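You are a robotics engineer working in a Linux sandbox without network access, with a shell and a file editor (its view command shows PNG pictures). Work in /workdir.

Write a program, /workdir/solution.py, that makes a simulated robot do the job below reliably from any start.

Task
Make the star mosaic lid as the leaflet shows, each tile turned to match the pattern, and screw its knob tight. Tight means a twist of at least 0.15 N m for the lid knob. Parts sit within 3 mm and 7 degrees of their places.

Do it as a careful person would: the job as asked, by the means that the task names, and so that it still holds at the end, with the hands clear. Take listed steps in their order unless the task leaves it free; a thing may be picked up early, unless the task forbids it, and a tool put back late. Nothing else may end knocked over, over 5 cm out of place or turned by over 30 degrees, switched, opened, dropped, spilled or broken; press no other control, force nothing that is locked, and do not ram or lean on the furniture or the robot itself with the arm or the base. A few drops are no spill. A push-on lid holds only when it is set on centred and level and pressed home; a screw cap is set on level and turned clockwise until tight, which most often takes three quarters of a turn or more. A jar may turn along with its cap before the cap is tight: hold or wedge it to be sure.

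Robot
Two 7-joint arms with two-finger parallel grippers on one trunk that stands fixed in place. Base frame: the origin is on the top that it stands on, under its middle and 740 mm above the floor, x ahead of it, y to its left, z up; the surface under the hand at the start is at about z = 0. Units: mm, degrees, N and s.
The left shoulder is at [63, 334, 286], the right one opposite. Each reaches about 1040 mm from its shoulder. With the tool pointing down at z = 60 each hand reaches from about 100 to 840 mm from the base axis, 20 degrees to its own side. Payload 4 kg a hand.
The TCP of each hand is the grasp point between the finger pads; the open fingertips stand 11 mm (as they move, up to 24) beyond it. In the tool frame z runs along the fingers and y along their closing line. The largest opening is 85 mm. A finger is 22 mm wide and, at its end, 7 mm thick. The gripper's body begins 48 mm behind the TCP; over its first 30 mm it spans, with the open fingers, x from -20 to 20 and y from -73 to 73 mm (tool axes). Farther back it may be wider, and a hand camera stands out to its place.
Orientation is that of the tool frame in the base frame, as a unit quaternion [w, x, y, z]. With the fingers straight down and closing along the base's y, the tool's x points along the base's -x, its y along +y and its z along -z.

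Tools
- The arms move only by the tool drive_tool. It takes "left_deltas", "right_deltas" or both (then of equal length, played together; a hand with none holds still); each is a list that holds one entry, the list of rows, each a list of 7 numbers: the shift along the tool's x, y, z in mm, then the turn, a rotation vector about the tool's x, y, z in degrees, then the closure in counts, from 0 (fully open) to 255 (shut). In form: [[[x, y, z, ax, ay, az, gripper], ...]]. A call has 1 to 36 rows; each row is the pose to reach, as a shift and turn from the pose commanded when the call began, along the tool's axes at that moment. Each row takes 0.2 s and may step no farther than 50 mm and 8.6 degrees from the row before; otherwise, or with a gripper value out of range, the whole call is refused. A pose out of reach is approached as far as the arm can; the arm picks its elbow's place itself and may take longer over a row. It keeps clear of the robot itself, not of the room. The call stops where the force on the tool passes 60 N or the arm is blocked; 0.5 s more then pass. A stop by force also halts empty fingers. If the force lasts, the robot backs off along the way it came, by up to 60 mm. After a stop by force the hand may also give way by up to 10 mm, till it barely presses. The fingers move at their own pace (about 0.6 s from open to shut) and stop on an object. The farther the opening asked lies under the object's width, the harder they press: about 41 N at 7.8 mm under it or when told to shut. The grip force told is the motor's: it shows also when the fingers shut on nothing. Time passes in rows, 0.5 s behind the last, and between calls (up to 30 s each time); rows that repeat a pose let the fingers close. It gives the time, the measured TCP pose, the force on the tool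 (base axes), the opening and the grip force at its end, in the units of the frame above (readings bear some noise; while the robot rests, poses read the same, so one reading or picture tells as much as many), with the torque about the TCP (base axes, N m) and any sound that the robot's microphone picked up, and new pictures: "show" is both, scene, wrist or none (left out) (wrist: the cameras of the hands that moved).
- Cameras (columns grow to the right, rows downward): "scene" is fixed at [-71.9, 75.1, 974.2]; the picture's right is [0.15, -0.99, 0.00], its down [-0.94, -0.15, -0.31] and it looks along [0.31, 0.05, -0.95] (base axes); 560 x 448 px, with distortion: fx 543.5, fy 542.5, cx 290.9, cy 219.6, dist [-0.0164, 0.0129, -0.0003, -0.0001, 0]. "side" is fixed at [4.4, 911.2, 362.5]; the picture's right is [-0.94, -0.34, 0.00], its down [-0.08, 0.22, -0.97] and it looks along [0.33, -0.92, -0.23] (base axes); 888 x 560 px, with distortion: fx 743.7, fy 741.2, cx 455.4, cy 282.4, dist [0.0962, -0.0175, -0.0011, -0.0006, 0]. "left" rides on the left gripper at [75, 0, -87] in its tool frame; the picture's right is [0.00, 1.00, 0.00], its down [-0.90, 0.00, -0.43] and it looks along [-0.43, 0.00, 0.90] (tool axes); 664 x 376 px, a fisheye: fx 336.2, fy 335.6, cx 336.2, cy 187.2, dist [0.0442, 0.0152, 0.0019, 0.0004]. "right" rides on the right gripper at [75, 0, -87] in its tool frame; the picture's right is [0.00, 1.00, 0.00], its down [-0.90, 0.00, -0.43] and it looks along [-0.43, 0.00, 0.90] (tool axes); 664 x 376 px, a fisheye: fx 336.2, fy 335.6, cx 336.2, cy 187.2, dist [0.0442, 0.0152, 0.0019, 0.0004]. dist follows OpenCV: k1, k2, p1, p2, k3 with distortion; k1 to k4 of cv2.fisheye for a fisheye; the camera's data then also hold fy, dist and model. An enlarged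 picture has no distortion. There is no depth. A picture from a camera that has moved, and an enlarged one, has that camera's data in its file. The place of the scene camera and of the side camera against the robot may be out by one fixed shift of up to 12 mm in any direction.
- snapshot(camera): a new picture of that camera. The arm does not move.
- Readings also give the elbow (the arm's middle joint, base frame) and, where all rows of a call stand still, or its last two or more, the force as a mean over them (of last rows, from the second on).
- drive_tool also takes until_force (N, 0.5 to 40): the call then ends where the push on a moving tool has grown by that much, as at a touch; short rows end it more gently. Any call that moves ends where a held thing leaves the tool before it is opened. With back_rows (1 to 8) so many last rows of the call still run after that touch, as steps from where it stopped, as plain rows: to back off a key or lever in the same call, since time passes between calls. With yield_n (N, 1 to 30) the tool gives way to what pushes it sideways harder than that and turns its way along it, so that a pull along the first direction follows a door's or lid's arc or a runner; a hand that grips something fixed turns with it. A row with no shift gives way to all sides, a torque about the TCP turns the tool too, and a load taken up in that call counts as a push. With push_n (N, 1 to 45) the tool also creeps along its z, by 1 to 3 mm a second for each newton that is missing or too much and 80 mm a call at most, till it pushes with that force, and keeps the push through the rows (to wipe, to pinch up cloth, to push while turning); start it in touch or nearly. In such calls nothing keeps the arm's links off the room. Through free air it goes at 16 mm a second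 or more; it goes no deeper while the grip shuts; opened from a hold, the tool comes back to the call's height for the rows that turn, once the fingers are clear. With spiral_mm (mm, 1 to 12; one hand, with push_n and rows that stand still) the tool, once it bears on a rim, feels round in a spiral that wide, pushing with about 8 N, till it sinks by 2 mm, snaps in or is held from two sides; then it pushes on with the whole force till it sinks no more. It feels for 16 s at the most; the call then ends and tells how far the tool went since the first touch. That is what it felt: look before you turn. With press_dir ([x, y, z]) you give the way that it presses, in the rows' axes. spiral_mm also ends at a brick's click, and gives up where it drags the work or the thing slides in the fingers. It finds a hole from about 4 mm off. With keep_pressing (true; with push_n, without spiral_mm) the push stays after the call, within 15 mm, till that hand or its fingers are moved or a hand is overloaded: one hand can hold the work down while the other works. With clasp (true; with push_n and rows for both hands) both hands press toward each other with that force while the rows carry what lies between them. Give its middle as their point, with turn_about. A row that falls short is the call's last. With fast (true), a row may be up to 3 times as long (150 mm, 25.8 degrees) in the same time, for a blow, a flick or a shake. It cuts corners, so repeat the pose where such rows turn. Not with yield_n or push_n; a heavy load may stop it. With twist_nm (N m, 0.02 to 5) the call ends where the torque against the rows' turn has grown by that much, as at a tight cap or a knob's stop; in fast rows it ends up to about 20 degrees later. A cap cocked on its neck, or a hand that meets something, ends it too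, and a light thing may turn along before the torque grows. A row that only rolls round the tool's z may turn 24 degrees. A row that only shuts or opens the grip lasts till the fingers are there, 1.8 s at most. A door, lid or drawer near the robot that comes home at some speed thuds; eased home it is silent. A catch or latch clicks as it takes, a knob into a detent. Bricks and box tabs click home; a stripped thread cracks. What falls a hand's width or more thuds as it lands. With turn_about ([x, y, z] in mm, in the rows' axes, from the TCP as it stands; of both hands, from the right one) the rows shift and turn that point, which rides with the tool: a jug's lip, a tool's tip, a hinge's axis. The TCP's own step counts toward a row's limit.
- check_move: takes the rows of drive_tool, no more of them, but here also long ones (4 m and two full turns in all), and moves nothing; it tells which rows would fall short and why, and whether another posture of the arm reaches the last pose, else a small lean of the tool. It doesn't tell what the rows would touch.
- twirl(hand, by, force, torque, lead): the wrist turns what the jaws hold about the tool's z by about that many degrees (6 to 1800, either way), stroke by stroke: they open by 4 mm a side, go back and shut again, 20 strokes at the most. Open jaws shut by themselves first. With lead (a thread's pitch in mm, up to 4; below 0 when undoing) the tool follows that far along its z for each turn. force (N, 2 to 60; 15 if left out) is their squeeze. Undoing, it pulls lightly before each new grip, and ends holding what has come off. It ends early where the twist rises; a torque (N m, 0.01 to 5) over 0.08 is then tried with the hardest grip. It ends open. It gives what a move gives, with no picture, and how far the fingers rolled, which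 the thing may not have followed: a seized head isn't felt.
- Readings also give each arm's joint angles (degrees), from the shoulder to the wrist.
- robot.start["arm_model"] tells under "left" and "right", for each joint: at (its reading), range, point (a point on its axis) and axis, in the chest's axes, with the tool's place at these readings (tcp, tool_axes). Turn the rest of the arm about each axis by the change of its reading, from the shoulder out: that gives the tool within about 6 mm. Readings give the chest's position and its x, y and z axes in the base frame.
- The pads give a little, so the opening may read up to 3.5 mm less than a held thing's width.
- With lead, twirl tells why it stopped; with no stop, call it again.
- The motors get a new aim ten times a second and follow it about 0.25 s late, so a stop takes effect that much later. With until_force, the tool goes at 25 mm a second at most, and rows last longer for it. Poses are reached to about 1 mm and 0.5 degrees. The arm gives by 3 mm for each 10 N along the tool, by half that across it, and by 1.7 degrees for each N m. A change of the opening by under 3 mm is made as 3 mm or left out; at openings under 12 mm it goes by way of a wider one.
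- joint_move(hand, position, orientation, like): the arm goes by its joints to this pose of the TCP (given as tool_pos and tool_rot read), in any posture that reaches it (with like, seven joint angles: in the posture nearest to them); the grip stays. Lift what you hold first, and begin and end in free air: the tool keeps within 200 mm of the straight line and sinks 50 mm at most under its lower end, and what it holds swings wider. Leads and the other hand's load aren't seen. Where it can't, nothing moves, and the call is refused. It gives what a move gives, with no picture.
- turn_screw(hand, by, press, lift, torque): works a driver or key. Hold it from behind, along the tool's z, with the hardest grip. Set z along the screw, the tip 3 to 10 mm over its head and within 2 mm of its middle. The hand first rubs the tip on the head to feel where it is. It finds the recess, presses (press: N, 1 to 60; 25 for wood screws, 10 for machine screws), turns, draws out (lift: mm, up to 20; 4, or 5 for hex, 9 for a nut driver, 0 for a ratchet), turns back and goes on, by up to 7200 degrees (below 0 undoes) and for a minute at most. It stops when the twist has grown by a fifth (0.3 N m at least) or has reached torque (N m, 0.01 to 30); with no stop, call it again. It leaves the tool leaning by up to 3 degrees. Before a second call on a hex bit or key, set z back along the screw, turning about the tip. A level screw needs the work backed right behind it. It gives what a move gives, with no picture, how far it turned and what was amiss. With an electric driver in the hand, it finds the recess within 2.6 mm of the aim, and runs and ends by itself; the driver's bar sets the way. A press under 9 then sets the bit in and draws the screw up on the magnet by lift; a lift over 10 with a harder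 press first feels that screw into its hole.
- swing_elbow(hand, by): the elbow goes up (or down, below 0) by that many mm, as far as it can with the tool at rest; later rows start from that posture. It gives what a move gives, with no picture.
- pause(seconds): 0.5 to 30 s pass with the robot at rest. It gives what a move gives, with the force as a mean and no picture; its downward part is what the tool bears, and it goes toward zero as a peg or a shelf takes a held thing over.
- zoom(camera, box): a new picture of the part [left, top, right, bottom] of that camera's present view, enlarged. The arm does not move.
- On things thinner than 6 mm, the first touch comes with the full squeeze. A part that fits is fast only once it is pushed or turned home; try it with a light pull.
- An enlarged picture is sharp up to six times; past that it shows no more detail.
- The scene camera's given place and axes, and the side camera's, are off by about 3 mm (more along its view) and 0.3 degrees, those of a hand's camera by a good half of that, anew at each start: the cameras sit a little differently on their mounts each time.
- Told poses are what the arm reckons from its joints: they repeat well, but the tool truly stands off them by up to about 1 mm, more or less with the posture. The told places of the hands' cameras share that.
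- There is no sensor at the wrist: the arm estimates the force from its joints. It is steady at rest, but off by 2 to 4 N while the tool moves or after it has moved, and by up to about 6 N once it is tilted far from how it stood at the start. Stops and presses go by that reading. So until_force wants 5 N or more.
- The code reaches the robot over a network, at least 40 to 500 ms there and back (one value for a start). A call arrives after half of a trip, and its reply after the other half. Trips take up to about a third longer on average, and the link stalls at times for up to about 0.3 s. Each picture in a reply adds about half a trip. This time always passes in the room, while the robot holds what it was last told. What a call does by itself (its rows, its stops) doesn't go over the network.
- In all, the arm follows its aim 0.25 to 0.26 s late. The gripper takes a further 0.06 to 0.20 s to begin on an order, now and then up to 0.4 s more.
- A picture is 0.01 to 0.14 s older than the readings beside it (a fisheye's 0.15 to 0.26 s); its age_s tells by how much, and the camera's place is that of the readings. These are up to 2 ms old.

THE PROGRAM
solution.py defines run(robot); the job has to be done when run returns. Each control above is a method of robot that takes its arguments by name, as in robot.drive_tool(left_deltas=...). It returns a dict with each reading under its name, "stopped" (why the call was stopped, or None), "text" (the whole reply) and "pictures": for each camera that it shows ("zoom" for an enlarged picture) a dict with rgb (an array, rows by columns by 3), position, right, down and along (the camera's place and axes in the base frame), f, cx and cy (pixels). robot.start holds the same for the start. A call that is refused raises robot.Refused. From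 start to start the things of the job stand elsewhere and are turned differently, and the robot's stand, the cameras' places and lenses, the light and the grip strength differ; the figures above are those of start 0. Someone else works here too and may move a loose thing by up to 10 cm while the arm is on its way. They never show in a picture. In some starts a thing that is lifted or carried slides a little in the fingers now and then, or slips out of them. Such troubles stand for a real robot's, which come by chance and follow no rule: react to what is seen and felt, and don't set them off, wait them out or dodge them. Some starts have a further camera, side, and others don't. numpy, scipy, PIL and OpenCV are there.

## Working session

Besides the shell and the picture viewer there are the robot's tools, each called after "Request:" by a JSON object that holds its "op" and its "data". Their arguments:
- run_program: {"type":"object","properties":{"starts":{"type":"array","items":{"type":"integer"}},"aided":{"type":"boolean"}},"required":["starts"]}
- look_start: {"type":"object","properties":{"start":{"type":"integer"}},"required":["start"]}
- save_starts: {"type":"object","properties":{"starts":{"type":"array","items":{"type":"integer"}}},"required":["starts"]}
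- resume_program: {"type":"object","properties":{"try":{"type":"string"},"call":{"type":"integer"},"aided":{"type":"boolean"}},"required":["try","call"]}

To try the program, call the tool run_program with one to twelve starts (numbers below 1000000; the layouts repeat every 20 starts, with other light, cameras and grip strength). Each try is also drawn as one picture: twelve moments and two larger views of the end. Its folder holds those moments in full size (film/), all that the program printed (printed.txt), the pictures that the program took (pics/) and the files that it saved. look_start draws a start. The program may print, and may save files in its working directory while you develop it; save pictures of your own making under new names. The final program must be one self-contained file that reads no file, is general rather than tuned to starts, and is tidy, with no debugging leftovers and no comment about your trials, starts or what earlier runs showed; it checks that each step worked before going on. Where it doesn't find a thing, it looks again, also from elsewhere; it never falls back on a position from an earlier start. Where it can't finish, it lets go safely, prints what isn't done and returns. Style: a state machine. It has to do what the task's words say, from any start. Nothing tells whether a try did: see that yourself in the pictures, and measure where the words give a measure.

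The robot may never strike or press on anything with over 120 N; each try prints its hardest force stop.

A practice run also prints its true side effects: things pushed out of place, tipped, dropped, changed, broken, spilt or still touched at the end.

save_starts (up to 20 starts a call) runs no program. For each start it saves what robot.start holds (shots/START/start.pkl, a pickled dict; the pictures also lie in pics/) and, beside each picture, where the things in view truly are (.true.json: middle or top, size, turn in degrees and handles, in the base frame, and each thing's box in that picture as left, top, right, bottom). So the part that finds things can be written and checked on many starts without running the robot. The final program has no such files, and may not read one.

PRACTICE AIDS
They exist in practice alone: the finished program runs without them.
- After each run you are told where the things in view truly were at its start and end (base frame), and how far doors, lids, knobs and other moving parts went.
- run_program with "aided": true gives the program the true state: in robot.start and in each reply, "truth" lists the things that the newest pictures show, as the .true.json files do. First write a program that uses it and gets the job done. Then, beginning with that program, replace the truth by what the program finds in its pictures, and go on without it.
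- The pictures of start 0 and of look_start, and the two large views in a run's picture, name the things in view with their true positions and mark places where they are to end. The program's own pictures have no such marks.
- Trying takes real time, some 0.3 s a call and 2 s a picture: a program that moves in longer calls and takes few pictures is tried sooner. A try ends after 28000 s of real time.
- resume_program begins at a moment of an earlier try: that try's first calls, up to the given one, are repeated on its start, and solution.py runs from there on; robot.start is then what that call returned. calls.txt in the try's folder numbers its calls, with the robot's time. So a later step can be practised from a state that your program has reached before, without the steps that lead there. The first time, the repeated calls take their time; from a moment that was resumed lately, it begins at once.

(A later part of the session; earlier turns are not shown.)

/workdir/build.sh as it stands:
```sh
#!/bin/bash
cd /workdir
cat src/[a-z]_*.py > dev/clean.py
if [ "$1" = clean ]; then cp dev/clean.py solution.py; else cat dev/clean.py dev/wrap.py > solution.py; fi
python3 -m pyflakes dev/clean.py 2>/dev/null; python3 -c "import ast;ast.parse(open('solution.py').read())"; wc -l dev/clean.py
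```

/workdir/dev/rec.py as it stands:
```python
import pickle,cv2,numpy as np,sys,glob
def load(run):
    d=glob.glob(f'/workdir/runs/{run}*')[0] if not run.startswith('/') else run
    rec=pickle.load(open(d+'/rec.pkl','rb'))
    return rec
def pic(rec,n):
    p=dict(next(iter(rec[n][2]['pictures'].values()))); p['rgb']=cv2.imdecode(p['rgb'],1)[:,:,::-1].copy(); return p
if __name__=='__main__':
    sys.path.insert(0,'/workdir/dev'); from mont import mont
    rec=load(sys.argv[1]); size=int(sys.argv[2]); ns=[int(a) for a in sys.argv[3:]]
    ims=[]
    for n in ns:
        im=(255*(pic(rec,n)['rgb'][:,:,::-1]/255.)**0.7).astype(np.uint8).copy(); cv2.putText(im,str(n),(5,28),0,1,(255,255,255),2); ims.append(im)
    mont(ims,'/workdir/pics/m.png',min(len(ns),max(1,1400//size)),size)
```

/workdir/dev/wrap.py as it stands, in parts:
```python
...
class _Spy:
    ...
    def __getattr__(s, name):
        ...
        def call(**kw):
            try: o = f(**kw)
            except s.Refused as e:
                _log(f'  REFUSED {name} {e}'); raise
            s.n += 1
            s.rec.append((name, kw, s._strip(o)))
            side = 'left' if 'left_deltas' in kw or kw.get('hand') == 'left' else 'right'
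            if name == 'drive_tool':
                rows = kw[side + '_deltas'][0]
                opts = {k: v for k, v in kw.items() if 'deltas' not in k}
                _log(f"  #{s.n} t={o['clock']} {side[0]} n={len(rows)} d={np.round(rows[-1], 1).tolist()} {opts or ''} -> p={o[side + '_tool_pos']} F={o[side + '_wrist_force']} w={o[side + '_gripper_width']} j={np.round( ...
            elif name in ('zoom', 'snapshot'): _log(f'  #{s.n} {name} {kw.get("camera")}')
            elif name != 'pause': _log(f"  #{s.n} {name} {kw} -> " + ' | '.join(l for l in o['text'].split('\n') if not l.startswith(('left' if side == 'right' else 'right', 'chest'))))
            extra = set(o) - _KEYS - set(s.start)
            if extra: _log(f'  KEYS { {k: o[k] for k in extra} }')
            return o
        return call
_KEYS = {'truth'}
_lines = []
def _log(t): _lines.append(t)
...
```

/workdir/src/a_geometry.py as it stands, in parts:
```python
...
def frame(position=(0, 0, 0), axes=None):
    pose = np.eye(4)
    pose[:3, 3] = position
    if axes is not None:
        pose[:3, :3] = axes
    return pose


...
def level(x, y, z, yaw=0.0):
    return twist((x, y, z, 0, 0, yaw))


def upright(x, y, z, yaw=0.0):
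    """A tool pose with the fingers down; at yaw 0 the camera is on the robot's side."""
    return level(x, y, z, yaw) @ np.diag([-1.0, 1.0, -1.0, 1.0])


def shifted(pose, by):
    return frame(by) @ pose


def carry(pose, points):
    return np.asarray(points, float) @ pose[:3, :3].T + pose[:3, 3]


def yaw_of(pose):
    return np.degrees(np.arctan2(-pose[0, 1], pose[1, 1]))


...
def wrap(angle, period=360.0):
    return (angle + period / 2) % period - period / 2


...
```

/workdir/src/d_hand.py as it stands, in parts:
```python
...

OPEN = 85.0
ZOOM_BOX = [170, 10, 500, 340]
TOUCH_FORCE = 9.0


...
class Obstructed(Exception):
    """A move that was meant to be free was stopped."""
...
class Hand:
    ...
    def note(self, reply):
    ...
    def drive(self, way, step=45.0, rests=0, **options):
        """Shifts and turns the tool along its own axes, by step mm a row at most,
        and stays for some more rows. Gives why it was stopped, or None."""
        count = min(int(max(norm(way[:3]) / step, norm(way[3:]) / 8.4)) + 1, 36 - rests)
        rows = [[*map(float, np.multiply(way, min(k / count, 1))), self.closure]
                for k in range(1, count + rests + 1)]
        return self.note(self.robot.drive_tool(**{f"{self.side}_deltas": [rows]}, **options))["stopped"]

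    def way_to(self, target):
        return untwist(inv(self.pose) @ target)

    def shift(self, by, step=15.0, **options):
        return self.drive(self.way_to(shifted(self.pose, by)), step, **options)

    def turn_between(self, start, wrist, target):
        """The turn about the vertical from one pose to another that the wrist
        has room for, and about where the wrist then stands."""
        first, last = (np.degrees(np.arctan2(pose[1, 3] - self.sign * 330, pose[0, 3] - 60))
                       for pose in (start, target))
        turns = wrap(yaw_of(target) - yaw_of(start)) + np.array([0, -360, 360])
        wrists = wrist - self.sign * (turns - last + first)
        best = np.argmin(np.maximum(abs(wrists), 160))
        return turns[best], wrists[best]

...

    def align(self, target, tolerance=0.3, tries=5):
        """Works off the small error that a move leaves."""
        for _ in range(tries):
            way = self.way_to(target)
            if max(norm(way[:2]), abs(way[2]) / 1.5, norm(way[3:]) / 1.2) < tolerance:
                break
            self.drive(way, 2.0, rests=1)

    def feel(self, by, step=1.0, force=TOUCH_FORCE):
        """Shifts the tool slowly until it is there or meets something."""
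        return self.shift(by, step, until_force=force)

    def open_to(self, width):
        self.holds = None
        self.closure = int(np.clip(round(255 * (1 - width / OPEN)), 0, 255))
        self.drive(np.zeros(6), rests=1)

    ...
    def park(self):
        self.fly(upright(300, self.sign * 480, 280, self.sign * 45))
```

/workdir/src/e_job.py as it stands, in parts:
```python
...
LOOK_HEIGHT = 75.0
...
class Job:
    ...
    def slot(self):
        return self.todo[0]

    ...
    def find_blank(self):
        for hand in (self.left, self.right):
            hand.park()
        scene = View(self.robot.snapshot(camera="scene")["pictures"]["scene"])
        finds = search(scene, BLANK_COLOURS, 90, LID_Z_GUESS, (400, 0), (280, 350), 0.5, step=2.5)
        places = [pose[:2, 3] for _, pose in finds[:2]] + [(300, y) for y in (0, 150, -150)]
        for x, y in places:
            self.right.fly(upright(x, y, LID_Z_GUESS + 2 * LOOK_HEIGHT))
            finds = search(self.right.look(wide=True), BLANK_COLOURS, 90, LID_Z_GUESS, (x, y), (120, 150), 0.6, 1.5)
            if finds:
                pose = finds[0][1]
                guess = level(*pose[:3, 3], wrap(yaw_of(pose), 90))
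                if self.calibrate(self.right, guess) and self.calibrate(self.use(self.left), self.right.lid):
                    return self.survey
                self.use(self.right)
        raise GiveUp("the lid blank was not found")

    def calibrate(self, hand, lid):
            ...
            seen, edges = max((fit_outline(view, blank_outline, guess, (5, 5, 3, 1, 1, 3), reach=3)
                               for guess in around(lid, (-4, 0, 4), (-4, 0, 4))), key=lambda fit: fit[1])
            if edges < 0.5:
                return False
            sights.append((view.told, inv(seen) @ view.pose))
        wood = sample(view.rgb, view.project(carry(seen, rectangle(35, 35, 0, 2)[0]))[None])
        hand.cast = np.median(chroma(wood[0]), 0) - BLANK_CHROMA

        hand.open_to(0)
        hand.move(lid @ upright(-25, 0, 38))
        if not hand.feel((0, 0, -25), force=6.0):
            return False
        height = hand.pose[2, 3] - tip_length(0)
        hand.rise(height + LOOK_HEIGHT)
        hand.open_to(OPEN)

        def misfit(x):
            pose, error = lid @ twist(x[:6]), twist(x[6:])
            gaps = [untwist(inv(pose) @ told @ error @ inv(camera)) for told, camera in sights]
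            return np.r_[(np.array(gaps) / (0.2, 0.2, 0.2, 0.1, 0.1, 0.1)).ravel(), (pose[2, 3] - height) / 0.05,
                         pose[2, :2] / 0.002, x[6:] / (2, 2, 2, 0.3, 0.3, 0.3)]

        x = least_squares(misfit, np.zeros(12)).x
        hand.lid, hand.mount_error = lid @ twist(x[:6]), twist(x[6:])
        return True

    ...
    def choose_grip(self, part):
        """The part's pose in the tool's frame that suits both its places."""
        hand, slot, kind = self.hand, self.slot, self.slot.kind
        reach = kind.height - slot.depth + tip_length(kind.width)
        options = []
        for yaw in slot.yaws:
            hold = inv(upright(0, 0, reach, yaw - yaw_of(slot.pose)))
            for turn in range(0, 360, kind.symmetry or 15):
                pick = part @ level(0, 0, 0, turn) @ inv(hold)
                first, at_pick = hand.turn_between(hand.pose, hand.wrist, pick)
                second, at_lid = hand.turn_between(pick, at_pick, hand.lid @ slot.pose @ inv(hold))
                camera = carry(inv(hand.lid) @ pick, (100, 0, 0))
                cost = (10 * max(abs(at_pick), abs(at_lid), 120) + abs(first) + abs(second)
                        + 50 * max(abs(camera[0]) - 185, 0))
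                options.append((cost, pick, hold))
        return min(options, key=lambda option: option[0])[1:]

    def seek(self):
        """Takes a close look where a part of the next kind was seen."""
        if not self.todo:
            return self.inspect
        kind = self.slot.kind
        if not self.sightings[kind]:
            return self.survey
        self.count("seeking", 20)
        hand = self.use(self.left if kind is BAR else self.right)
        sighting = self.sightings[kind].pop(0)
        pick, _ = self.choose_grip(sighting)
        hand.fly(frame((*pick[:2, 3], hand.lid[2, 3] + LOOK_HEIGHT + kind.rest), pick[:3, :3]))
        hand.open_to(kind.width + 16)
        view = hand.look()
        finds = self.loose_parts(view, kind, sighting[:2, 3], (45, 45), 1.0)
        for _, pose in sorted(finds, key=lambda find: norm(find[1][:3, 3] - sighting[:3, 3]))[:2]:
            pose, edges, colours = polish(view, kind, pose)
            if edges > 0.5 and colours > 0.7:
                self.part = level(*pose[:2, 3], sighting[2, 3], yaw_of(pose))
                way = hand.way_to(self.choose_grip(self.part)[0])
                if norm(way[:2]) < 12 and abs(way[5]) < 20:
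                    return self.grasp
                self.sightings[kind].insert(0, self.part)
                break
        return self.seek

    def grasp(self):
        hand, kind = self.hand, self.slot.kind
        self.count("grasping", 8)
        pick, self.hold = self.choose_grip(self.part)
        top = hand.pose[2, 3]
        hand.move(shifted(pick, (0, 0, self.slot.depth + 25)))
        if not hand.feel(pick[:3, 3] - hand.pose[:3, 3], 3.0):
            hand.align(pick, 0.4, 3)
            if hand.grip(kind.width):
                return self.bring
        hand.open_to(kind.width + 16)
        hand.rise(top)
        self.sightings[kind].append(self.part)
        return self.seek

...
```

View /workdir/runs/006_start3/film.png

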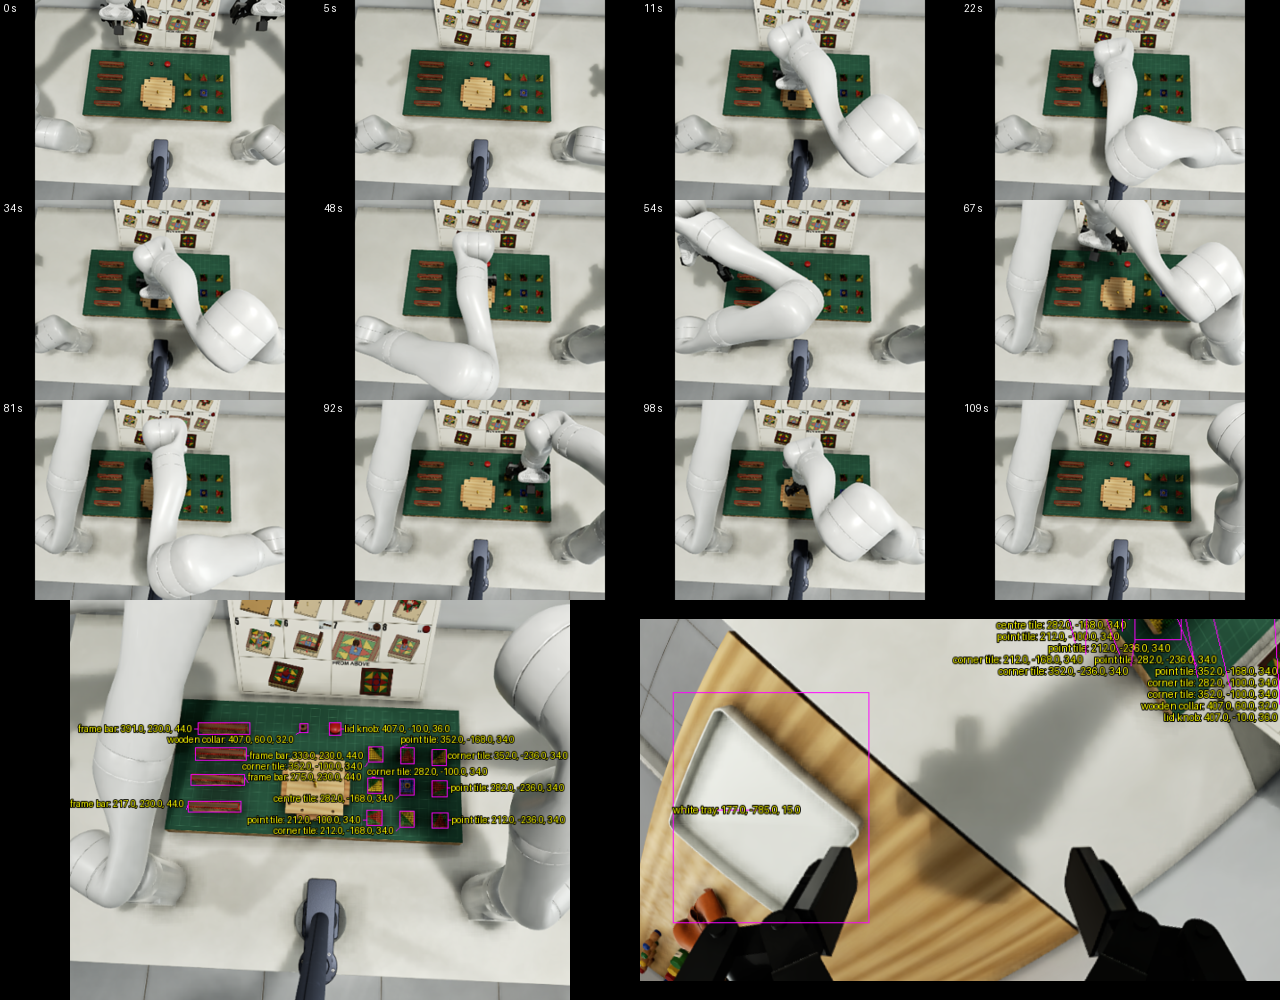

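```bash
cd /workdir && python3 - <<'E'
p='src/d_hand.py'
s=open(p).read()
a=s.index("    def turn_between(")
b=s.index("    def align(")
s=s[:a]+'''    def posture(self, pose):
        """Rough joint angles at this pose, with the elbow up and a little outward."""
        bearing = np.degrees(np.arctan2(SHOULDER[1] - self.sign * pose[1, 3], pose[0, 3] - SHOULDER[0]))
        return [bearing - 20, 32, -30, 105, 22, 48, wrap(160 - self.sign * yaw_of(pose) - bearing)]

    def turn_between(self, start, wrist, target):
        """The turn about the vertical from one pose to another that the wrist
        has room for, and about where the wrist then stands."""
        turns = wrap(yaw_of(target) - yaw_of(start)) + np.array([0, -360, 360])
        wrists = wrist - 0.85 * (self.sign * turns + self.posture(target)[0] - self.posture(start)[0])
        best = np.argmin(np.maximum(abs(wrists), 155))
        return turns[best], wrists[best]

    def is_near(self, target, distance, angle):
        way = self.way_to(target)
        return norm(way[:3]) < distance and norm(way[3:]) < angle

    def move(self, target, step=45.0):
        """Goes straight to the target through free air, or else by way of fly."""
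        turn, _ = self.turn_between(self.pose, self.wrist, target)
        halfway = frame((self.pose[:3, 3] + target[:3, 3]) / 2, (level(0, 0, 0, turn / 2) @ self.pose)[:3, :3])
        for pose in (halfway, target) if abs(turn) > 150 else (target,):
            stopped = self.drive(self.way_to(pose), step)
            if stopped:
                raise Obstructed(stopped)
        if not self.is_near(target, 5, 3):
            self.fly(target)

    def rise(self, z, step=15.0):
        if self.pose[2, 3] < z - 1:
            self.shift((0, 0, z - self.pose[2, 3]), step)

    def fly(self, target):
        """Goes high over the target by the joints, into a fresh posture, and down to it."""
        self.rise(FLYING_Z, 45.0)
        x, y, z, w = Rotation.from_matrix(target[:3, :3]).as_quat().tolist()
        position = [*target[:2, 3].tolist(), max(FLYING_Z, float(target[2, 3]))]
        like = np.clip(self.posture(target), -170, 170).tolist()
        self.note(self.robot.joint_move(hand=self.side, position=position, orientation=[w, x, y, z], like=like))
        if self.is_near(frame(position, target[:3, :3]), 10, 5) and not self.is_near(target, 3, 2):
            self.drive(self.way_to(target), 30.0)
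        if not self.is_near(target, 5, 3):
            raise Obstructed(f"the {self.side} hand does not get to its aim")

'''+s[b:]
s=s.replace('''        self.fly(upright(300, self.sign * 480, 280, self.sign * 45))
''','''        self.fly(upright(330, self.sign * 480, 260, self.sign * 90))
''')
s=s.replace("OPEN = 85.0\n","OPEN = 85.0\nSHOULDER = (60.0, 330.0)\nFLYING_Z = 175.0\n")
open(p,'w').write(s)
p='src/e_job.py'
s=open(p).read()
s=s.replace('''        for hand in (self.left, self.right):
            hand.park()
''','''        for hand in (self.left, self.right):
            hand.shift((330 - hand.pose[0, 3], 0, 300 - hand.pose[2, 3]), 45.0)
            hand.park()
''')
s=s.replace('''        hand.open_to(0)
        hand.move(lid @ upright(-25, 0, 38))
        if not hand.feel((0, 0, -25), force=6.0):
            return False
''','''        hand.move(lid @ upright(-32, 0, LOOK_HEIGHT))
        hand.open_to(0)
        hand.feel((0, 0, 32 - LOOK_HEIGHT), 4.0)
        hand.feel((0, 0, -20), force=6.0)
''')
s=s.replace('''        hand.open_to(OPEN)

        def misfit''','''        hand.open_to(OPEN)
        if abs(height - seen[2, 3]) > 6:
            return False

        def misfit''')
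s=s.replace('''                first, at_pick = hand.turn_between(hand.pose, hand.wrist, pick)
                second, at_lid = hand.turn_between(pick, at_pick, hand.lid @ slot.pose @ inv(hold))
                camera = carry(inv(hand.lid) @ pick, (100, 0, 0))
                cost = (10 * max(abs(at_pick), abs(at_lid), 120) + abs(first) + abs(second)
                        + 50 * max(abs(camera[0]) - 185, 0))
''','''                at_pick = hand.posture(pick)[6]
                swing, at_lid = hand.turn_between(pick, at_pick, hand.lid @ slot.pose @ inv(hold))
                camera = carry(inv(hand.lid) @ pick, (100, 0, 0))
                cost = (10 * max(abs(at_pick), abs(at_lid), 110) + abs(swing)
                        + 50 * max(abs(camera[0]) - 185, 0))
''')
s=s.replace('''        pick, _ = self.choose_grip(sighting)
        hand.fly(frame((*pick[:2, 3], hand.lid[2, 3] + LOOK_HEIGHT + kind.rest), pick[:3, :3]))
''','''        pick, _ = self.choose_grip(sighting)
        above = frame((*pick[:2, 3], hand.lid[2, 3] + LOOK_HEIGHT + kind.rest), pick[:3, :3])
        (hand.move if hand.is_near(above, 80, 30) else hand.fly)(above)
''')
s=s.replace('''                way = hand.way_to(self.choose_grip(self.part)[0])
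                if norm(way[:2]) < 12 and abs(way[5]) < 20:
                    return self.grasp
''','''                if norm(pose[:2, 3] - hand.pose[:2, 3]) < 12:
                    return self.grasp
''')
s=s.replace('''        hand.move(shifted(pick, (0, 0, self.slot.depth + 25)))
        if not hand.feel(pick[:3, 3] - hand.pose[:3, 3], 3.0):
''','''        above = shifted(pick, (0, 0, self.slot.depth + 30))
        (hand.move if hand.is_near(above, 80, 50) else hand.fly)(above)
        if not hand.feel(pick[:3, 3] - hand.pose[:3, 3], 3.0):
''')
open(p,'w').write(s)
p='dev/wrap.py'
s=open(p).read()
s=s.replace('''            extra = set(o) - _KEYS - set(s.start)
            if extra: _log(f'  KEYS { {k: o[k] for k in extra} }')
''','''            extra = {k for k in set(o) - _KEYS - set(s.start) if not any(w in k for w in ('allow', 'mean force', 'times;'))}
            if extra: _log(f'  KEYS { {k: o[k] for k in extra} }')
''').replace("_KEYS = {'truth'}","_KEYS = {'truth', 'taken'}")
s=s.replace('''            elif name in ('zoom',''','''            elif name == 'joint_move': _log(f"  #{s.n} t={o['clock']} {side[0]} JOINT -> p={o[side + '_tool_pos']} j={np.round(o[side + '_joint angles']).astype(int).tolist()} like={np.round(kw.get('like', 0)).astype(int).tolist()} {o['stopped'] or ''}")
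            elif name in ('zoom',''')
open(p,'w').write(s)
E
./build.sh
```

```text
943 dev/clean.py
```

Request:
{"op": "run_program", "data": {"starts": [3], "aided": true}}

```text
start 3: the program ran to its end; ended at 393 s after 228 calls; force stops 0; side effects: none; picture: runs/007_start3/film.png
truly, at the start (base frame, mm): frame bar middle [217.0, 230.0, 44.0], turned -90.0 degrees; frame bar middle [275.0, 230.0, 44.0], turned -90.0 degrees; frame bar middle [333.0, 230.0, 44.0], turned -90.0 degrees; frame bar middle [391.0, 230.0, 44.0], turned -90.0 degrees; centre tile middle [282.0, -168.0, 34.0], turned -90.0 degrees; point tile middle [212.0, -100.0, 34.0], turned 0.0 degrees; point tile middle [212.0, -236.0, 34.0], turned -90.0 degrees; point tile middle [282.0, -236.0, 34.0], turned -180.0 degrees; point tile middle [352.0, -168.0, 34.0], turned -90.0 degrees; corner tile middle [212.0, -168.0, 34.0], turned 90.0 degrees; corner tile middle [282.0, -100.0, 34.0], turned 0.0 degrees; corner tile middle [352.0, -100.0, 34.0], turned -90.0 degrees; corner tile middle [352.0, -236.0, 34.0], turned 0.0 degrees; wooden collar middle [407.0, 60.0, 32.0], turned -90.0 degrees; lid knob middle [407.0, -10.0, 36.0], turned -90.0 degrees; mosaic lid leaflet middle [592.0, 4.0, 133.0], turned -90.0 degrees
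truly, at the end (base frame, mm): frame bar middle [217.0, 230.0, 44.0], turned -90.0 degrees; frame bar middle [266.0, 77.0, 47.0], turned 0.0 degrees; frame bar middle [333.0, 230.0, 44.0], turned -90.0 degrees; frame bar middle [325.0, 32.0, 47.0], turned -90.0 degrees; centre tile middle [273.0, 25.0, 46.0], turned -90.0 degrees; point tile middle [212.0, -100.0, 34.0], turned 0.0 degrees; point tile middle [212.0, -236.0, 34.0], turned -90.0 degrees; point tile middle [282.0, -236.0, 34.0], turned -180.0 degrees; point tile middle [303.0, 23.0, 46.0], turned -90.0 degrees; corner tile middle [212.0, -168.0, 34.0], turned 90.0 degrees; corner tile middle [282.0, -100.0, 34.0], turned 0.0 degrees; corner tile middle [352.0, -100.0, 34.0], turned -90.0 degrees; corner tile middle [352.0, -236.0, 34.0], turned 0.0 degrees; wooden collar middle [407.0, 60.0, 32.0], turned -90.0 degrees; lid knob middle [407.0, -10.0, 36.0], turned -90.0 degrees; white tray middle [177.0, -785.0, 15.0], turned -90.0 degrees
Stopped: the right hand does not get to its aim
Not done: left point tile, right point tile, near point tile, far left corner tile, far right corner tile, near left corner tile, near right corner tile, right bar, near bar, collar, knob
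calls 228 real 269 {('placing', 0): 2, ('seeking', 1): 2, ('grasping', 1): 2}
```

```bash
cd /workdir && cat > dev/log.sh <<'E'
#!/bin/bash
# usage: log.sh run [from [to]]  -- compact
f=$(ls -d /workdir/runs/$1*| head -1)/log.txt
sed -n "${2:-1},${3:-100000}p" $f | sed -E "s/\.0([],])/\1/g; s/, /,/g; s/'until_force': /uf/; s/ t=[0-9.]+//; s/stopped in row ([0-9]+) \((left|right) hand\): the force on the tool changed by as much as.*/touch@\1/; s/  +/ /g" | cut -c1-${W:-200}
E
chmod +x dev/log.sh; dev/log.sh 007 | grep -v -E "zoom|snapshot| d=\[0,0,0,0,0,0" | sed -E 's/ w=[0-9.]+ j=.*\]( STOP|$)/\1/' | sed -n '1,125p'
```

```text
FIND_BLANK far bar
 #1 l n=3 d=[109.7,0,-20.6,0,0,0,0] -> p=[329.5,133.9,299.6] F=[-1.4,0,1.3]
 #2 l JOINT -> p=[329.3,480.1,260.2] j=[-63,5,-36,111,4,64,115] like=[-49,32,-30,105,22,48,99] 
 #3 r n=4 d=[135.9,0.5,-9.3,0,0,0,0] -> p=[329.1,-281.6,300] F=[-0.8,-0.8,0.7]
 #4 r JOINT -> p=[330.2,-480,259.8] j=[-64,6,-38,111,4,64,115] like=[-49,32,-30,105,22,48,99] 
 search [] 0.79@[270,32,0] 0.62@[370,235,0] 0.62@[370,248,0] 0.60@[330,235,88] 0.58@[272,235,88] 0.56@[250,235,0]
 #6 r JOINT -> p=[269.6,32.7,188.6] j=[35,27,-35,101,18,58,103] like=[40,32,-30,105,22,48,100] 
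 search [] 0.88@[274,24,0]
 #9 r JOINT -> p=[274.5,23.9,174.8] j=[38,26,-29,104,15,54,-73] like=[39,32,-30,105,22,48,-79] 
 #10 r n=3 d=[-0,0.5,60.8,-0.1,-0,0.1,0] -> p=[273.6,23.4,113.4] F=[-0.3,-1.1,-0.1]
 #13 r n=2 d=[0,-0.1,-60.9,-0,-0,-0,0] -> p=[274.3,22.9,175.8] F=[0.6,-0.9,0.6]
 #14 r JOINT -> p=[274.9,23.5,174.8] j=[34,27,-34,103,18,55,14] like=[39,32,-30,105,22,48,11] 
 #15 r n=3 d=[0.1,-0.5,60.8,0.1,0.1,0.2,0] -> p=[273.5,23.6,114.1] F=[-0.4,-0.2,1]
 #18 r n=2 d=[-0,-0.2,-61.3,-0,0,-0,0] -> p=[273.8,23.5,175.6] F=[0.9,-0.2,0.5]
 #19 r JOINT -> p=[274.5,23.5,174.9] j=[33,27,-36,103,19,55,103] like=[39,32,-30,105,22,48,101] 
 #20 r n=3 d=[0,-0.1,60.9,0.1,0,0.1,0] -> p=[274,23.2,113.3] F=[0.6,-1,-0.2]
 #23 r n=1 d=[31.5,0.5,-0.1,0.1,0,0.1,0] -> p=[243.4,23.9,114.6] F=[0.4,-0.4,-0.5]
 #25 r n=11 d=[-0.1,0.3,43,0,0,-0,255] {uf9.0} -> p=[242.7,23.6,71.1] F=[-0.1,-1.1,0.4]
 #26 r n=20 d=[-0,0.2,20,0,0,-0,255] {uf6.0} -> p=[243.2,24,62.9] F=[-0.4,-1.5,0.6] STOP touch@12
 KEYS {'stopped in row 12 (right hand)': "the force on the tool changed by as much as was asked; the commanded pose now lies on the row's line,as far along as the tool got"}
 #27 r n=4 d=[0,-0.4,-51.1,-0,0,0,255] -> p=[243.1,24.5,114.5] F=[0.1,-1.1,0.1]
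 calibrated right True lid=[272.75 24.46 39. -0.1 -0.09 0.12] E=[ 1.23 -1.23 -2.43 -0.1 0.04 -0.02] cast=[-0.03 0. ]
 #29 r n=2 d=[0.1,-0.4,-60.8,-0,-0,0,0] -> p=[243,23.7,175.5] F=[0.1,-0.7,0.8]
 #30 r JOINT -> p=[330.5,-480.2,260.3] j=[-61,6,-35,111,4,65,115] like=[-49,32,-30,105,22,48,99] 
 #31 l JOINT -> p=[273.4,24.7,174.7] j=[28,22,-36,111,16,52,-72] like=[35,32,-30,105,22,48,-75] 
 #32 l n=3 d=[-0.5,0.2,60.7,-0.2,0.3,-0.1,0] -> p=[272.2,24.2,113.7] F=[-2.1,0.4,1.4]
 #35 l n=2 d=[0.4,0.5,-60.5,0,0,0,0] -> p=[271.6,24.5,174.6] F=[-3.1,0.1,0.2]
 #36 l JOINT -> p=[272.9,24.5,174.7] j=[27,23,-37,111,17,52,17] like=[35,32,-30,105,22,48,15] 
 #37 l n=3 d=[-0.3,0.3,60.7,0.1,-0.1,0.3,0] -> p=[272.5,25,114] F=[-1,-0.6,1.4]
 #40 l n=2 d=[0.1,-0.3,-60.6,-0,-0,-0,0] -> p=[272.5,24.4,175.9] F=[-1.6,-0.3,1.5]
 #41 l JOINT -> p=[272.8,24.6,175.2] j=[26,23,-38,111,17,52,107] like=[35,32,-30,105,22,48,105] 
 #42 l n=3 d=[0.3,0.2,61.2,-0.1,0,0.2,0] -> p=[272.2,24.4,113.7] F=[-1,0.4,2.5]
 #45 l n=1 d=[31.8,-0.1,0.1,-0,-0.1,-0.2,0] -> p=[240.3,25.1,113.7] F=[-0.9,0,-0.1]
 #47 l n=11 d=[0.1,0.2,43,0,0,-0,255] {uf9.0} -> p=[240.6,24.7,70] F=[-1.7,0.6,1.6]
 #48 l n=20 d=[-0,0,20,-0,-0,-0,255] {uf6.0} -> p=[240.5,24.8,62.7] F=[-0.3,1.1,2.6] STOP touch@12
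 KEYS {'stopped in row 12 (left hand)': "the force on the tool changed by as much as was asked; the commanded pose now lies on the row's line,as far along as the tool got"}
 #49 l n=4 d=[-0.1,-0.2,-51.1,0,0,-0,255] -> p=[240.8,24.7,114.6] F=[-1.5,1.1,0.2]
 calibrated left True lid=[272.61 25.14 38.8 -0.02 0.01 -0. ] E=[ 1.72 -0.57 2.37 0.09 0.02 -0.03] cast=[ 0.01 -0.01]
SURVEY far bar
 #51 l n=2 d=[-0.1,-0.2,-60.7,0,0,-0,0] -> p=[240.1,24,174.7] F=[-2,-0.1,0.9]
 #52 l JOINT -> p=[363,225.1,178.3] j=[-15,16,-42,119,14,49,146] like=[-1,32,-30,105,22,48,141] 
 search ['frame bar'] 0.64@[118,206,88] 0.58@[61,206,88]
 search ['collar'] 0.70@[67,156,0] 0.68@[131,155,0] 0.65@[62,254,0] 0.63@[131,254,0] 0.62@[112,246,0] 0.62@[112,165,0]
 #56 l JOINT -> p=[222.9,225.4,178.8] j=[26,-5,-6,138,0,46,148] like=[13,32,-30,105,22,48,127] 
 search ['frame bar'] 0.63@[-55,205,88] 0.61@[2,205,88] 0.60@[60,205,88]
 search ['collar'] 0.69@[18,154,0] 0.68@[-46,154,0] 0.66@[18,253,0] 0.65@[-55,58,0] 0.63@[-31,68,0] 0.63@[-46,253,0]
 #60 l JOINT -> p=[330,480,260] j=[-62,6,-36,111,4,65,115] like=[-49,32,-30,105,22,48,99] 
 #61 r JOINT -> p=[221.8,24.7,179.1] j=[38,25,-38,107,19,55,96] like=[45,32,-30,105,22,48,95] 
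 search ['point tile'] 0.73@[-61,-124,91]
 search ['corner tile'] 0.82@[8,-124,0]
 search ['collar'] 0.67@[55,-54,0] 0.67@[-56,54,0] 0.64@[-68,26,0] 0.63@[-68,-27,0] 0.63@[26,-66,0] 0.63@[55,54,0]
 search ['knob'] 0.74@[-61,-126,0]
 #65 r JOINT -> p=[363,25.1,179.3] j=[37,30,-18,93,11,59,121] like=[30,32,-30,105,22,48,111] 
 search ['corner tile'] 0.84@[10,-125,0] 0.82@[79,-127,-87]
 search ['collar'] 0.95@[132,33,0] 0.64@[51,53,0] 0.63@[24,65,0] 0.62@[2,151,0] 0.61@[59,151,0] 0.61@[65,-28,0]
 search ['knob'] 0.95@[132,-36,0]
 #69 r JOINT -> p=[363.2,-175,179.8] j=[-3,18,-37,116,14,50,139] like=[7,32,-30,105,22,48,133] 
 search ['centre tile'] 0.68@[10,-193,0]
 search ['point tile'] 0.79@[79,-194,0] 0.74@[9,-261,-87]
 search ['corner tile'] 0.84@[78,-261,0] 0.83@[79,-126,-87] 0.81@[10,-126,0]
 search ['collar'] 0.63@[52,-60,0] 0.62@[25,-72,0]
 search ['knob'] 0.78@[9,-258,0] 0.76@[76,-195,0] 0.75@[128,-50,0]
 #73 r JOINT -> p=[222.4,-175.8,179.4] j=[-1,1,-44,133,1,46,136] like=[23,32,-30,105,22,48,117] 
 search ['centre tile'] 0.83@[9,-194,81]
 search ['point tile'] 0.78@[-61,-261,0] 0.77@[8,-261,-87] 0.74@[-62,-126,91] 0.70@[78,-194,0]
 search ['corner tile'] 0.87@[7,-125,0] 0.83@[-60,-192,91] 0.77@[77,-260,0] 0.76@[76,-125,-87]
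 search ['collar'] 0.67@[-56,-59,0] 0.63@[-32,-71,0] 0.56@[22,-68,0] 0.56@[-4,-251,0] 0.56@[60,-200,0]
 search ['knob'] 0.78@[7,-257,0] 0.78@[-62,-129,0] 0.77@[70,-196,0] 0.76@[-65,-260,0]
SEEK far bar
 #77 r JOINT -> p=[330.3,-480.4,260.5] j=[-64,5,-37,111,3,64,116] like=[-49,32,-30,105,22,48,99] 
 #78 l JOINT -> p=[391.1,230.5,174.5] j=[-14,20,-40,115,16,50,58] like=[-3,32,-30,105,22,48,55] 
 #79 l n=2 d=[-0.2,0.6,52.7,0,0,0.1,0] -> p=[390.2,230.2,122.2] F=[-0.7,0.8,1.4]
 search ['frame bar'] 0.82@[119,205,89]
 fit frame bar n=9 lid:[118.68 205.27 -4.53 0.04 -0.07 90.01] vs guess:[ 0.73 -0.09 -0.61 -0.01 -0.05 0.21] e=0.89 c=0.97
GRASP far bar
 #83 l n=1 d=[-0.1,-1.2,8.7,0,0,-1.8,165] -> p=[391.2,231,113.3] F=[-1.6,-0.1,0.8]
 #84 l n=13 d=[0.6,-0.1,38.2,0,0,-0,165] {uf9.0} -> p=[391.3,230.3,75.1] F=[-2.7,1.9,1.1]
BRING far bar
 #86 l n=4 d=[0,0,-51.1,0,0,-0,255] -> p=[391.6,230.3,126.9] F=[-2.9,0,0.2]
 #87 l n=9 d=[198.2,65.8,0.8,-0,0,-0.2,255] -> p=[325,32.4,125.3] F=[-1.9,1.2,0.9]
 fit frame bar n=9 lid:[52.39 7.57 46.26 -1.03 1.03 89.67] vs guess:[ 0.02 -0. -0.2 0. 1.33 0. ] e=0.42 c=0.88
 lid moved [-0.1 0.14 -0. -0. -0. 0.01] e=0.88
INSERT far bar
 #90 l n=2 d=[1.2,-0.1,0,-0,-1.3,-0.3,255] -> p=[324.9,30.9,125.8] F=[-0.9,0.4,-0.9]
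 #91 l n=2 d=[-0.5,-0.2,0.2,0.1,0.1,0.3,255] -> p=[324.9,31.8,125.7] F=[-1.5,0.5,0]
 #92 l n=19 d=[1.2,-0.3,37.4,-0,-0,0,255] {uf9.0} -> p=[325.3,31.2,88.2] F=[-0.5,0.2,0.8]
 #93 l n=2 d=[-0.3,0.2,-0.1,0.1,0.1,0.3,255] -> p=[325.3,31.2,88.1] F=[-1.3,1.5,1.1]
 #94 l n=2 d=[-0.3,0.2,-0.2,0.1,0.1,-0.2,255] -> p=[325.4,31.3,89.1] F=[-1.1,-0.7,1.6]
 #95 l n=2 d=[-0.1,0.3,0.8,-0.4,-0.4,-0.2,255] -> p=[325,31.7,87.6] F=[-1.1,0.5,1.1]
 #96 l n=2 d=[0.2,-0.1,-0.7,0.4,0.2,-0.2,255] -> p=[325,31.9,88.6] F=[-1.9,0.8,-0.6]
 #97 l n=2 d=[0.5,-0.1,0.3,-0.2,0.2,0.3,255] -> p=[325.1,30.9,88.2] F=[-2,0.8,0.6]
 #98 l n=17 d=[0.3,0,16.6,-0,-0,0,255] {uf22.0} -> p=[325.2,31.8,84.2] F=[-1.9,0.2,0.1] STOP touch@14
 KEYS {'stopped in row 14 (left hand)': "the force on the tool changed by as much as was asked; the commanded pose now lies on the row's line,as far along as the tool got"}
BRING far bar
 #99 l n=3 d=[-0.5,-0.2,-42.1,0,-0,0,255] -> p=[325.3,31,127.1] F=[-1.3,-0.5,-0.1]
 #100 l n=1 d=[-0.4,0.2,0.8,0.2,-0.2,-0.2,255] -> p=[325.1,30.8,125.9] F=[-1.7,-0.7,-0.4]
 fit frame bar n=9 lid:[52.57 6.66 45.33 0.5 -0.26 89.83] vs guess:[ 0.44 -0. -1.34 0. -0.67 0. ] e=0.34 c=0.87
 lid moved [ 0.32 -0.21 0. -0. -0. -0.06] e=0.88
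INSERT far bar
 #103 l n=2 d=[-0.5,-0.2,0,0.2,-0.2,-0.1,255] -> p=[325.4,31.9,126.2] F=[-1.6,0.1,-0.4]
 #104 l n=2 d=[0.7,-0,0.2,-0.3,-0.2,0.4,255] -> p=[325.3,30.9,125.8] F=[-1.4,1.2,0.4]
 #105 l n=19 d=[0.8,-0.2,37.5,-0,0,-0,255] {uf9.0} -> p=[325.3,31.1,87.9] F=[-1.7,1,1.8]
 #106 l n=2 d=[-0.1,-0.1,-0.4,0.2,0.3,-0.1,255] -> p=[325.5,30.9,88.2] F=[-1.7,0.9,1.8]
 #107 l n=2 d=[-0.3,0.1,-0.1,0.2,0.3,-0.1,255] -> p=[325.5,31.4,89] F=[-2,0.3,-0.7]
 #108 l n=2 d=[0.2,0.1,0.7,-0.3,-0.2,-0.1,255] -> p=[325.2,31.1,87.9] F=[-1.3,0,0]
 #109 l n=2 d=[-0.1,-0.2,-0.4,0.2,-0.2,0.4,255] -> p=[325.4,31.6,88.7] F=[-0.7,-0.2,1.1]
 #110 l n=2 d=[0.4,-0,0.4,0.2,-0.3,-0.1,255] -> p=[325.4,31.5,88.6] F=[-2,-0.4,0]
 #111 l n=17 d=[0.5,0.1,16.6,-0,-0,0,255] {uf22.0} -> p=[325,31.4,77.8] F=[-4.2,3.8,15.7]
RELEASE far bar
 #113 l n=3 d=[-0.8,-0.2,-36,0,-0,0,192] -> p=[325.7,30.7,108.1] F=[-1.3,0.4,-0.2]
CHECK far bar
 #115 l n=2 d=[5.1,52.8,-16.5,-0.2,1.7,0,0] -> p=[272.9,25.1,123.5] F=[-0.2,-0.8,0.1]
 lid moved [ 0.2 -0.2 -0. -0. 0. 0.01] e=0.96
 fit frame bar n=9 lid:[53.28 7.46 -2.23 0.25 -0.62 90.04] vs guess:[ 0.34 -0.68 -2.23 -0.24 -0.56 0.04] e=0.87 c=0.98
SEEK left bar
 #118 l n=2 d=[0.1,-0,-51.9,-0,-0,-0,0] -> p=[272.1,25.8,175.7] F=[-2.7,-0.3,0.7]
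 #119 l JOINT -> p=[217.3,229.9,174.8] j=[6,-5,-24,139,-2,46,64] like=[12,32,-30,105,22,48,39] 
 #120 l n=2 d=[0.2,-0.2,53,-0.1,0.2,0.1,0] -> p=[217.6,229.1,122] F=[-1.4,-1,0.7]
 search ['frame bar'] 0.77@[-56,205,89]
 fit frame bar n=9 lid:[-55.87 205.46 -4.36 0.05 -0.07 90.09] vs guess:[ 0.47 -0.05 -0.42 -0.01 -0.05 0.22] e=0.86 c=0.93
GRASP left bar
 #124 l n=1 d=[-1.3,1,8.7,0.1,-0.1,-1.8,165] -> p=[218,230.2,121.2] F=[-1.2,-1,0.3]
 KEYS {'left hand out of reach,approached as far as the arm can': 'row 1 (row 1: joint 4 at its end (1 is at the shoulder); short by 8.0 mm and 2.0 degrees)'}
 #125 l n=2 d=[0.1,0.1,-53.8,0,-0,0,165] -> p=[218.1,229.7,175.1] F=[-1.6,-0.1,-0.1]
 #126 l JOINT -> p=[217,230.2,175.2] j=[4,-5,-26,139,-3,46,63] like=[12,32,-30,105,22,48,38] 
```

```bash
cd /workdir && dev/log.sh 007 | grep -v -E "zoom|snapshot|KEYS| d=\[0,0,0,0,0,0" | sed -E 's/ w=[0-9.]+ j=.*\]( STOP|$)/\1/' | sed -n '123,225p' | grep -v -E "n=2 d=.*255\] ->" | cut -c1-170; python3 dev/rec.py 007 460 82 89 117
```

```text
 #128 l n=14 d=[-0.4,1.5,39.6,0,0,0,165] {uf9.0} -> p=[218.9,229.7,114.9] F=[-1.8,-1,0.6]
 #129 l n=21 d=[-0.6,1.4,39.8,0.2,0.1,-0,165] -> p=[220.4,228.6,110.1] F=[-2.7,0.5,0.7]
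 #130 l n=19 d=[-1.7,2.6,35,0.7,0.1,-0,165] -> p=[221.1,228.3,105.6] F=[-2.5,0.1,0.8]
 #131 l n=17 d=[-1.7,3.4,30.5,0.6,0.6,-0,165] -> p=[222,227.4,102.7] F=[-2.7,-1.6,1.1]
 #134 l n=2 d=[-0.2,0.4,-19.7,0,-0,-0,165] -> p=[221.8,227.4,122.6] F=[-1.7,1.3,-0.5]
SEEK left bar
 #135 l n=2 d=[-2.5,-52.8,-0.1,1,0.5,1.9,165] -> p=[275.2,230.2,121.3] F=[-0.5,0.1,0.8]
 search ['frame bar'] 0.83@[2,205,89]
 fit frame bar n=9 lid:[ 2.44 205.4 -4.2 0.06 -0.09 90.05] vs guess:[ 0.24 -0.1 -0.27 -0.01 -0.07 0.15] e=0.91 c=0.94
GRASP left bar
 #139 l n=1 d=[-0.1,-0.6,7.7,0.2,0.2,-2,165] -> p=[275.5,230.6,113.6] F=[-1.7,0.1,2.3]
 #140 l n=13 d=[0.6,-0.2,38.5,-0,0,0,165] {uf9.0} -> p=[275.9,229.7,75.3] F=[-1.3,0.3,1.4]
 #141 l n=2 d=[-0.6,0.3,0.2,0.2,0.3,0.2,165] -> p=[275.8,229.8,75.2] F=[-1.7,0.8,0.4]
 #142 l n=2 d=[-0.5,0.2,0.1,-0.3,-0.3,0.2,165] -> p=[275.7,230.6,75.4] F=[-1.7,-0.3,0.3]
BRING left bar
 #144 l n=4 d=[-0.1,0.1,-50.7,0,-0,-0,255] -> p=[275,231,125.5] F=[-1.4,0.9,-0.2]
 #145 l n=11 d=[153.5,11.5,-1.2,-0,0.4,-89.8,255] -> p=[263.6,76.5,127.3] F=[-1.4,-0.4,3]
 fit frame bar n=9 lid:[ -8.7 51.85 47.28 -0.01 0.33 179.82] vs guess:[-0.6 -0.01 -0.49 0. -0.23 0. ] e=0.62 c=0.83
 lid moved [ 0.44 -0.34 0. -0. 0. -0.08] e=0.74
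INSERT left bar
 #148 l n=20 d=[-0.1,-0.4,38.3,-0,0,-0,255] {uf9.0} -> p=[263.5,77.6,88.4] F=[-1.8,-0.6,1.4]
 #154 l n=2 d=[2,-0,0,-0,0,0,255] {uf9.0} -> p=[265.7,77.4,88.3] F=[-2,0.9,0.6]
 #155 l n=17 d=[-0,0.1,16.6,-0,0,0,255] {uf22.0} -> p=[265.4,77.3,78.2] F=[-6.2,0.9,17.3]
RELEASE left bar
 #157 l n=3 d=[-0.1,-0.2,-35.6,0,-0,0,192] -> p=[266,77.3,107.9] F=[-1.2,-0.1,-0.7]
CHECK left bar
 #159 l n=2 d=[7.7,52.6,-16.6,-0.5,-0.4,-0,0] -> p=[272.6,23.6,124.3] F=[-2.9,0.4,0.1]
 lid moved [-0.64 0.31 0. -0. 0. -0.13] e=0.72
 fit frame bar n=9 lid:[ -7.57 52.79 -2. -0.75 0.29 -179.88] vs guess:[ 0.45 -0.19 -2. -0.19 -0.48 0.12] e=0.96 c=0.96
SEEK centre tile
 #162 l n=2 d=[-0.2,0.2,-50.9,-0,-0,-0,0] -> p=[273,24.6,175.4] F=[-1.5,-0.2,1]
 #163 l JOINT -> p=[329.8,480.1,259.9] j=[-64,5,-37,111,3,64,115] like=[-49,32,-30,105,22,48,99] 
 #164 r JOINT -> p=[281.8,-169.7,174.7] j=[-2,10,-43,127,10,46,-55] like=[16,32,-30,105,22,48,-65] 
 #165 r n=3 d=[-0.2,-0.1,60.7,-0.1,-0.1,0.2,0] -> p=[281.2,-169.2,113.6] F=[0.4,-1.6,0.8]
 search ['centre tile'] 0.98@[10,-193,0]
 fit centre tile n=9 lid:[ 9.46 -192.81 -12.78 0.1 0.07 -0.04] vs guess:[ 0.11 -0.06 -0.42 -0. -0.02 0.21] e=0.88 c=1.00
GRASP centre tile
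 #169 r n=2 d=[1.4,-1.1,19.3,-0,0.2,-9.5,117] -> p=[282.5,-168.8,94.6] F=[-0.7,-1.5,0.8]
 #170 r n=13 d=[-0,-0.4,37.1,-0,0,-0,117] {uf9.0} -> p=[282.9,-168.8,58.3] F=[-0.1,-1.4,0.9]
 #171 r n=2 d=[-0.3,-0.4,0.8,0.1,-0.1,0.1,117] -> p=[282.9,-167.8,57.1] F=[0.3,-1.3,0.9]
 #172 r n=2 d=[-0.3,0.6,-0.4,0,-0.1,0.1,117] -> p=[282.4,-168.3,57.2] F=[-0.2,-1.7,0.4]
BRING centre tile
 #174 r n=4 d=[-0.3,0.1,-52.2,-0,-0,0,255] -> p=[282.8,-168.1,110] F=[0.4,-1.5,-0.5]
 #175 r n=8 d=[-11.3,-192.6,0.6,-0.1,0.2,-0.5,255] -> p=[270.9,24.6,108.9] F=[0,-2,-0.4]
 fit centre tile n=9 lid:[-1.41 -0.8 39.44 -0.01 -0.09 0.11] vs guess:[ 0.04 -0.01 -0.2 0. -0.29 0. ] e=0.74 c=0.90
 lid moved [ 0.28 -0.15 -0. -0. 0. -0.35] e=0.58
INSERT centre tile
 #179 r n=3 d=[-0.1,0.4,4.1,-0,0,0,255] {uf9.0} -> p=[272.5,24.3,104.8] F=[-0.6,-1.3,0]
 #185 r n=15 d=[0.2,-0,15,-0,0,-0,255] {uf9.0} -> p=[273.4,25.2,89.4] F=[-0.3,-1.8,0.3]
 #186 r n=24 d=[0.3,-0,23.7,-0,0,-0,255] {uf9.0} -> p=[273.4,25,69.2] F=[-1.5,-2.8,7.8]
RELEASE centre tile
 #188 r n=3 d=[-0.3,0.1,-44.9,-0,-0,0,144] -> p=[274,24.8,111] F=[0.5,-0.6,-0.9]
CHECK centre tile
 #190 r n=1 d=[-1,0.6,-13.3,0,0.5,-0,0] -> p=[272.3,24.2,123.5] F=[0.6,-0.6,-0.3]
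 lid moved [ 0.44 -0.36 -0. -0. -0. -0.03] e=0.58
 fit centre tile n=9 lid:[ 0.16 0.6 -0.48 0.11 -0.38 -0. ] vs guess:[ 0.16 0.6 -0.48 0.11 -0.38 -0. ] e=0.83 c=0.90
SEEK far point tile
 #193 r n=2 d=[0.1,-0,-51.3,-0,0,0,0] -> p=[272.7,24.4,175.4] F=[1.5,-1.4,-0.6]
 #194 r JOINT -> p=[351.7,-169.2,175.2] j=[-3,18,-40,117,15,50,-45] like=[9,32,-30,105,22,48,-49] 
 #195 r n=3 d=[-0.1,-0.3,61.2,-0,-0.1,0.1,0] -> p=[351.2,-168.9,112.9] F=[-0.4,-1.9,0.8]
 search ['point tile'] 0.94@[80,-192,0]
 fit point tile n=9 lid:[ 79.53 -192.25 -13.1 0.1 0.06 0.36] vs guess:[-0.83 -0.07 -0.63 -0.01 -0.03 0.1 ] e=0.87 c=0.99
GRASP far point tile
 #199 r n=1 d=[1,-0.4,19.6,0.1,0,-0.4,117] -> p=[351.7,-167.9,94.4] F=[-0.4,-1.5,0.9]
 #200 r n=13 d=[0.5,0.7,36.9,-0,0,0,117] {uf9.0} -> p=[352.8,-168.5,57.4] F=[-0.4,-0.7,0.2]
 #201 r n=2 d=[-0.6,0.2,-0.1,0.1,0,0.1,117] -> p=[352.7,-168.7,57.1] F=[-0.3,-0.5,0]
 #202 r n=2 d=[-0.5,-0,-0.4,-0.3,-0,0.1,117] -> p=[351.7,-169,58.1] F=[0.2,-1,0.2]
 #203 r n=2 d=[0.5,-0.3,0.6,0.1,0,0.1,117] -> p=[351.8,-169,56.9] F=[0.5,-0.7,0.5]
BRING far point tile
 #205 r n=4 d=[0.1,0.1,-52.3,0,0,0,255] -> p=[353.1,-168.5,109.5] F=[0.7,-1.2,-0.1]
 #206 r n=8 d=[-50.6,-190.9,-0.5,0,-0,0.4,255] -> p=[302.2,22.4,109.7] F=[0.3,-1.3,1.3]
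 fit point tile n=9 lid:[28.45 -1.72 40.22 0.45 -0.09 -0.2 ] vs guess:[-0.35 -0.01 -0.06 0. -0.18 0. ] e=0.80 c=0.80
 lid moved [ 0.22 -0.02 -0. -0. 0. 0.13] e=0.66
INSERT far point tile
 #210 r n=12 d=[-0.2,0.2,23.4,-0,-0,-0,255] {uf9.0} -> p=[302.4,22.2,86.6] F=[0.8,-1.5,0.9]
 #216 r n=3 d=[2.4,0,-0,0,0,0,255] {uf9.0} -> p=[304.9,22.5,86] F=[0.2,-1.6,0.3]
 #217 r n=21 d=[0.2,-0.1,20.7,0,0,0,255] {uf9.0} -> p=[304.8,23,69.4] F=[-0.8,-1.1,1.1] STOP touch@21
RELEASE far point tile
 #219 r n=3 d=[-0.3,0.2,-44.6,0,0,0,144] -> p=[305.3,23,114.5] F=[0.4,-0.5,0.4]
CHECK far point tile
 #221 r n=1 d=[-31.9,-1.2,-9.5,0.1,0.4,-0,0] -> p=[272.7,23.8,123.5] F=[0.1,0.1,0.4]
 lid moved [-0.03 0.07 -0. -0. -0. 0.17] e=0.57
 fit point tile n=9 lid:[29.95 -1.21 -0.27 -0.32 -0.07 0.08] vs guess:[-0.35 -1.21 -0.27 -0.32 -0.07 0.08] e=0.86 c=1.00
SEEK left point tile
 #224 r n=2 d=[0.1,0.2,-52,-0,0,-0,0] -> p=[273.2,23.9,175.8] F=[-0.4,-0.7,0.2]
 #225 r JOINT -> p=[212.6,-236.9,175.2] j=[5,-6,-24,140,-3,46,-26] like=[11,32,-30,105,22,48,-51] 
```

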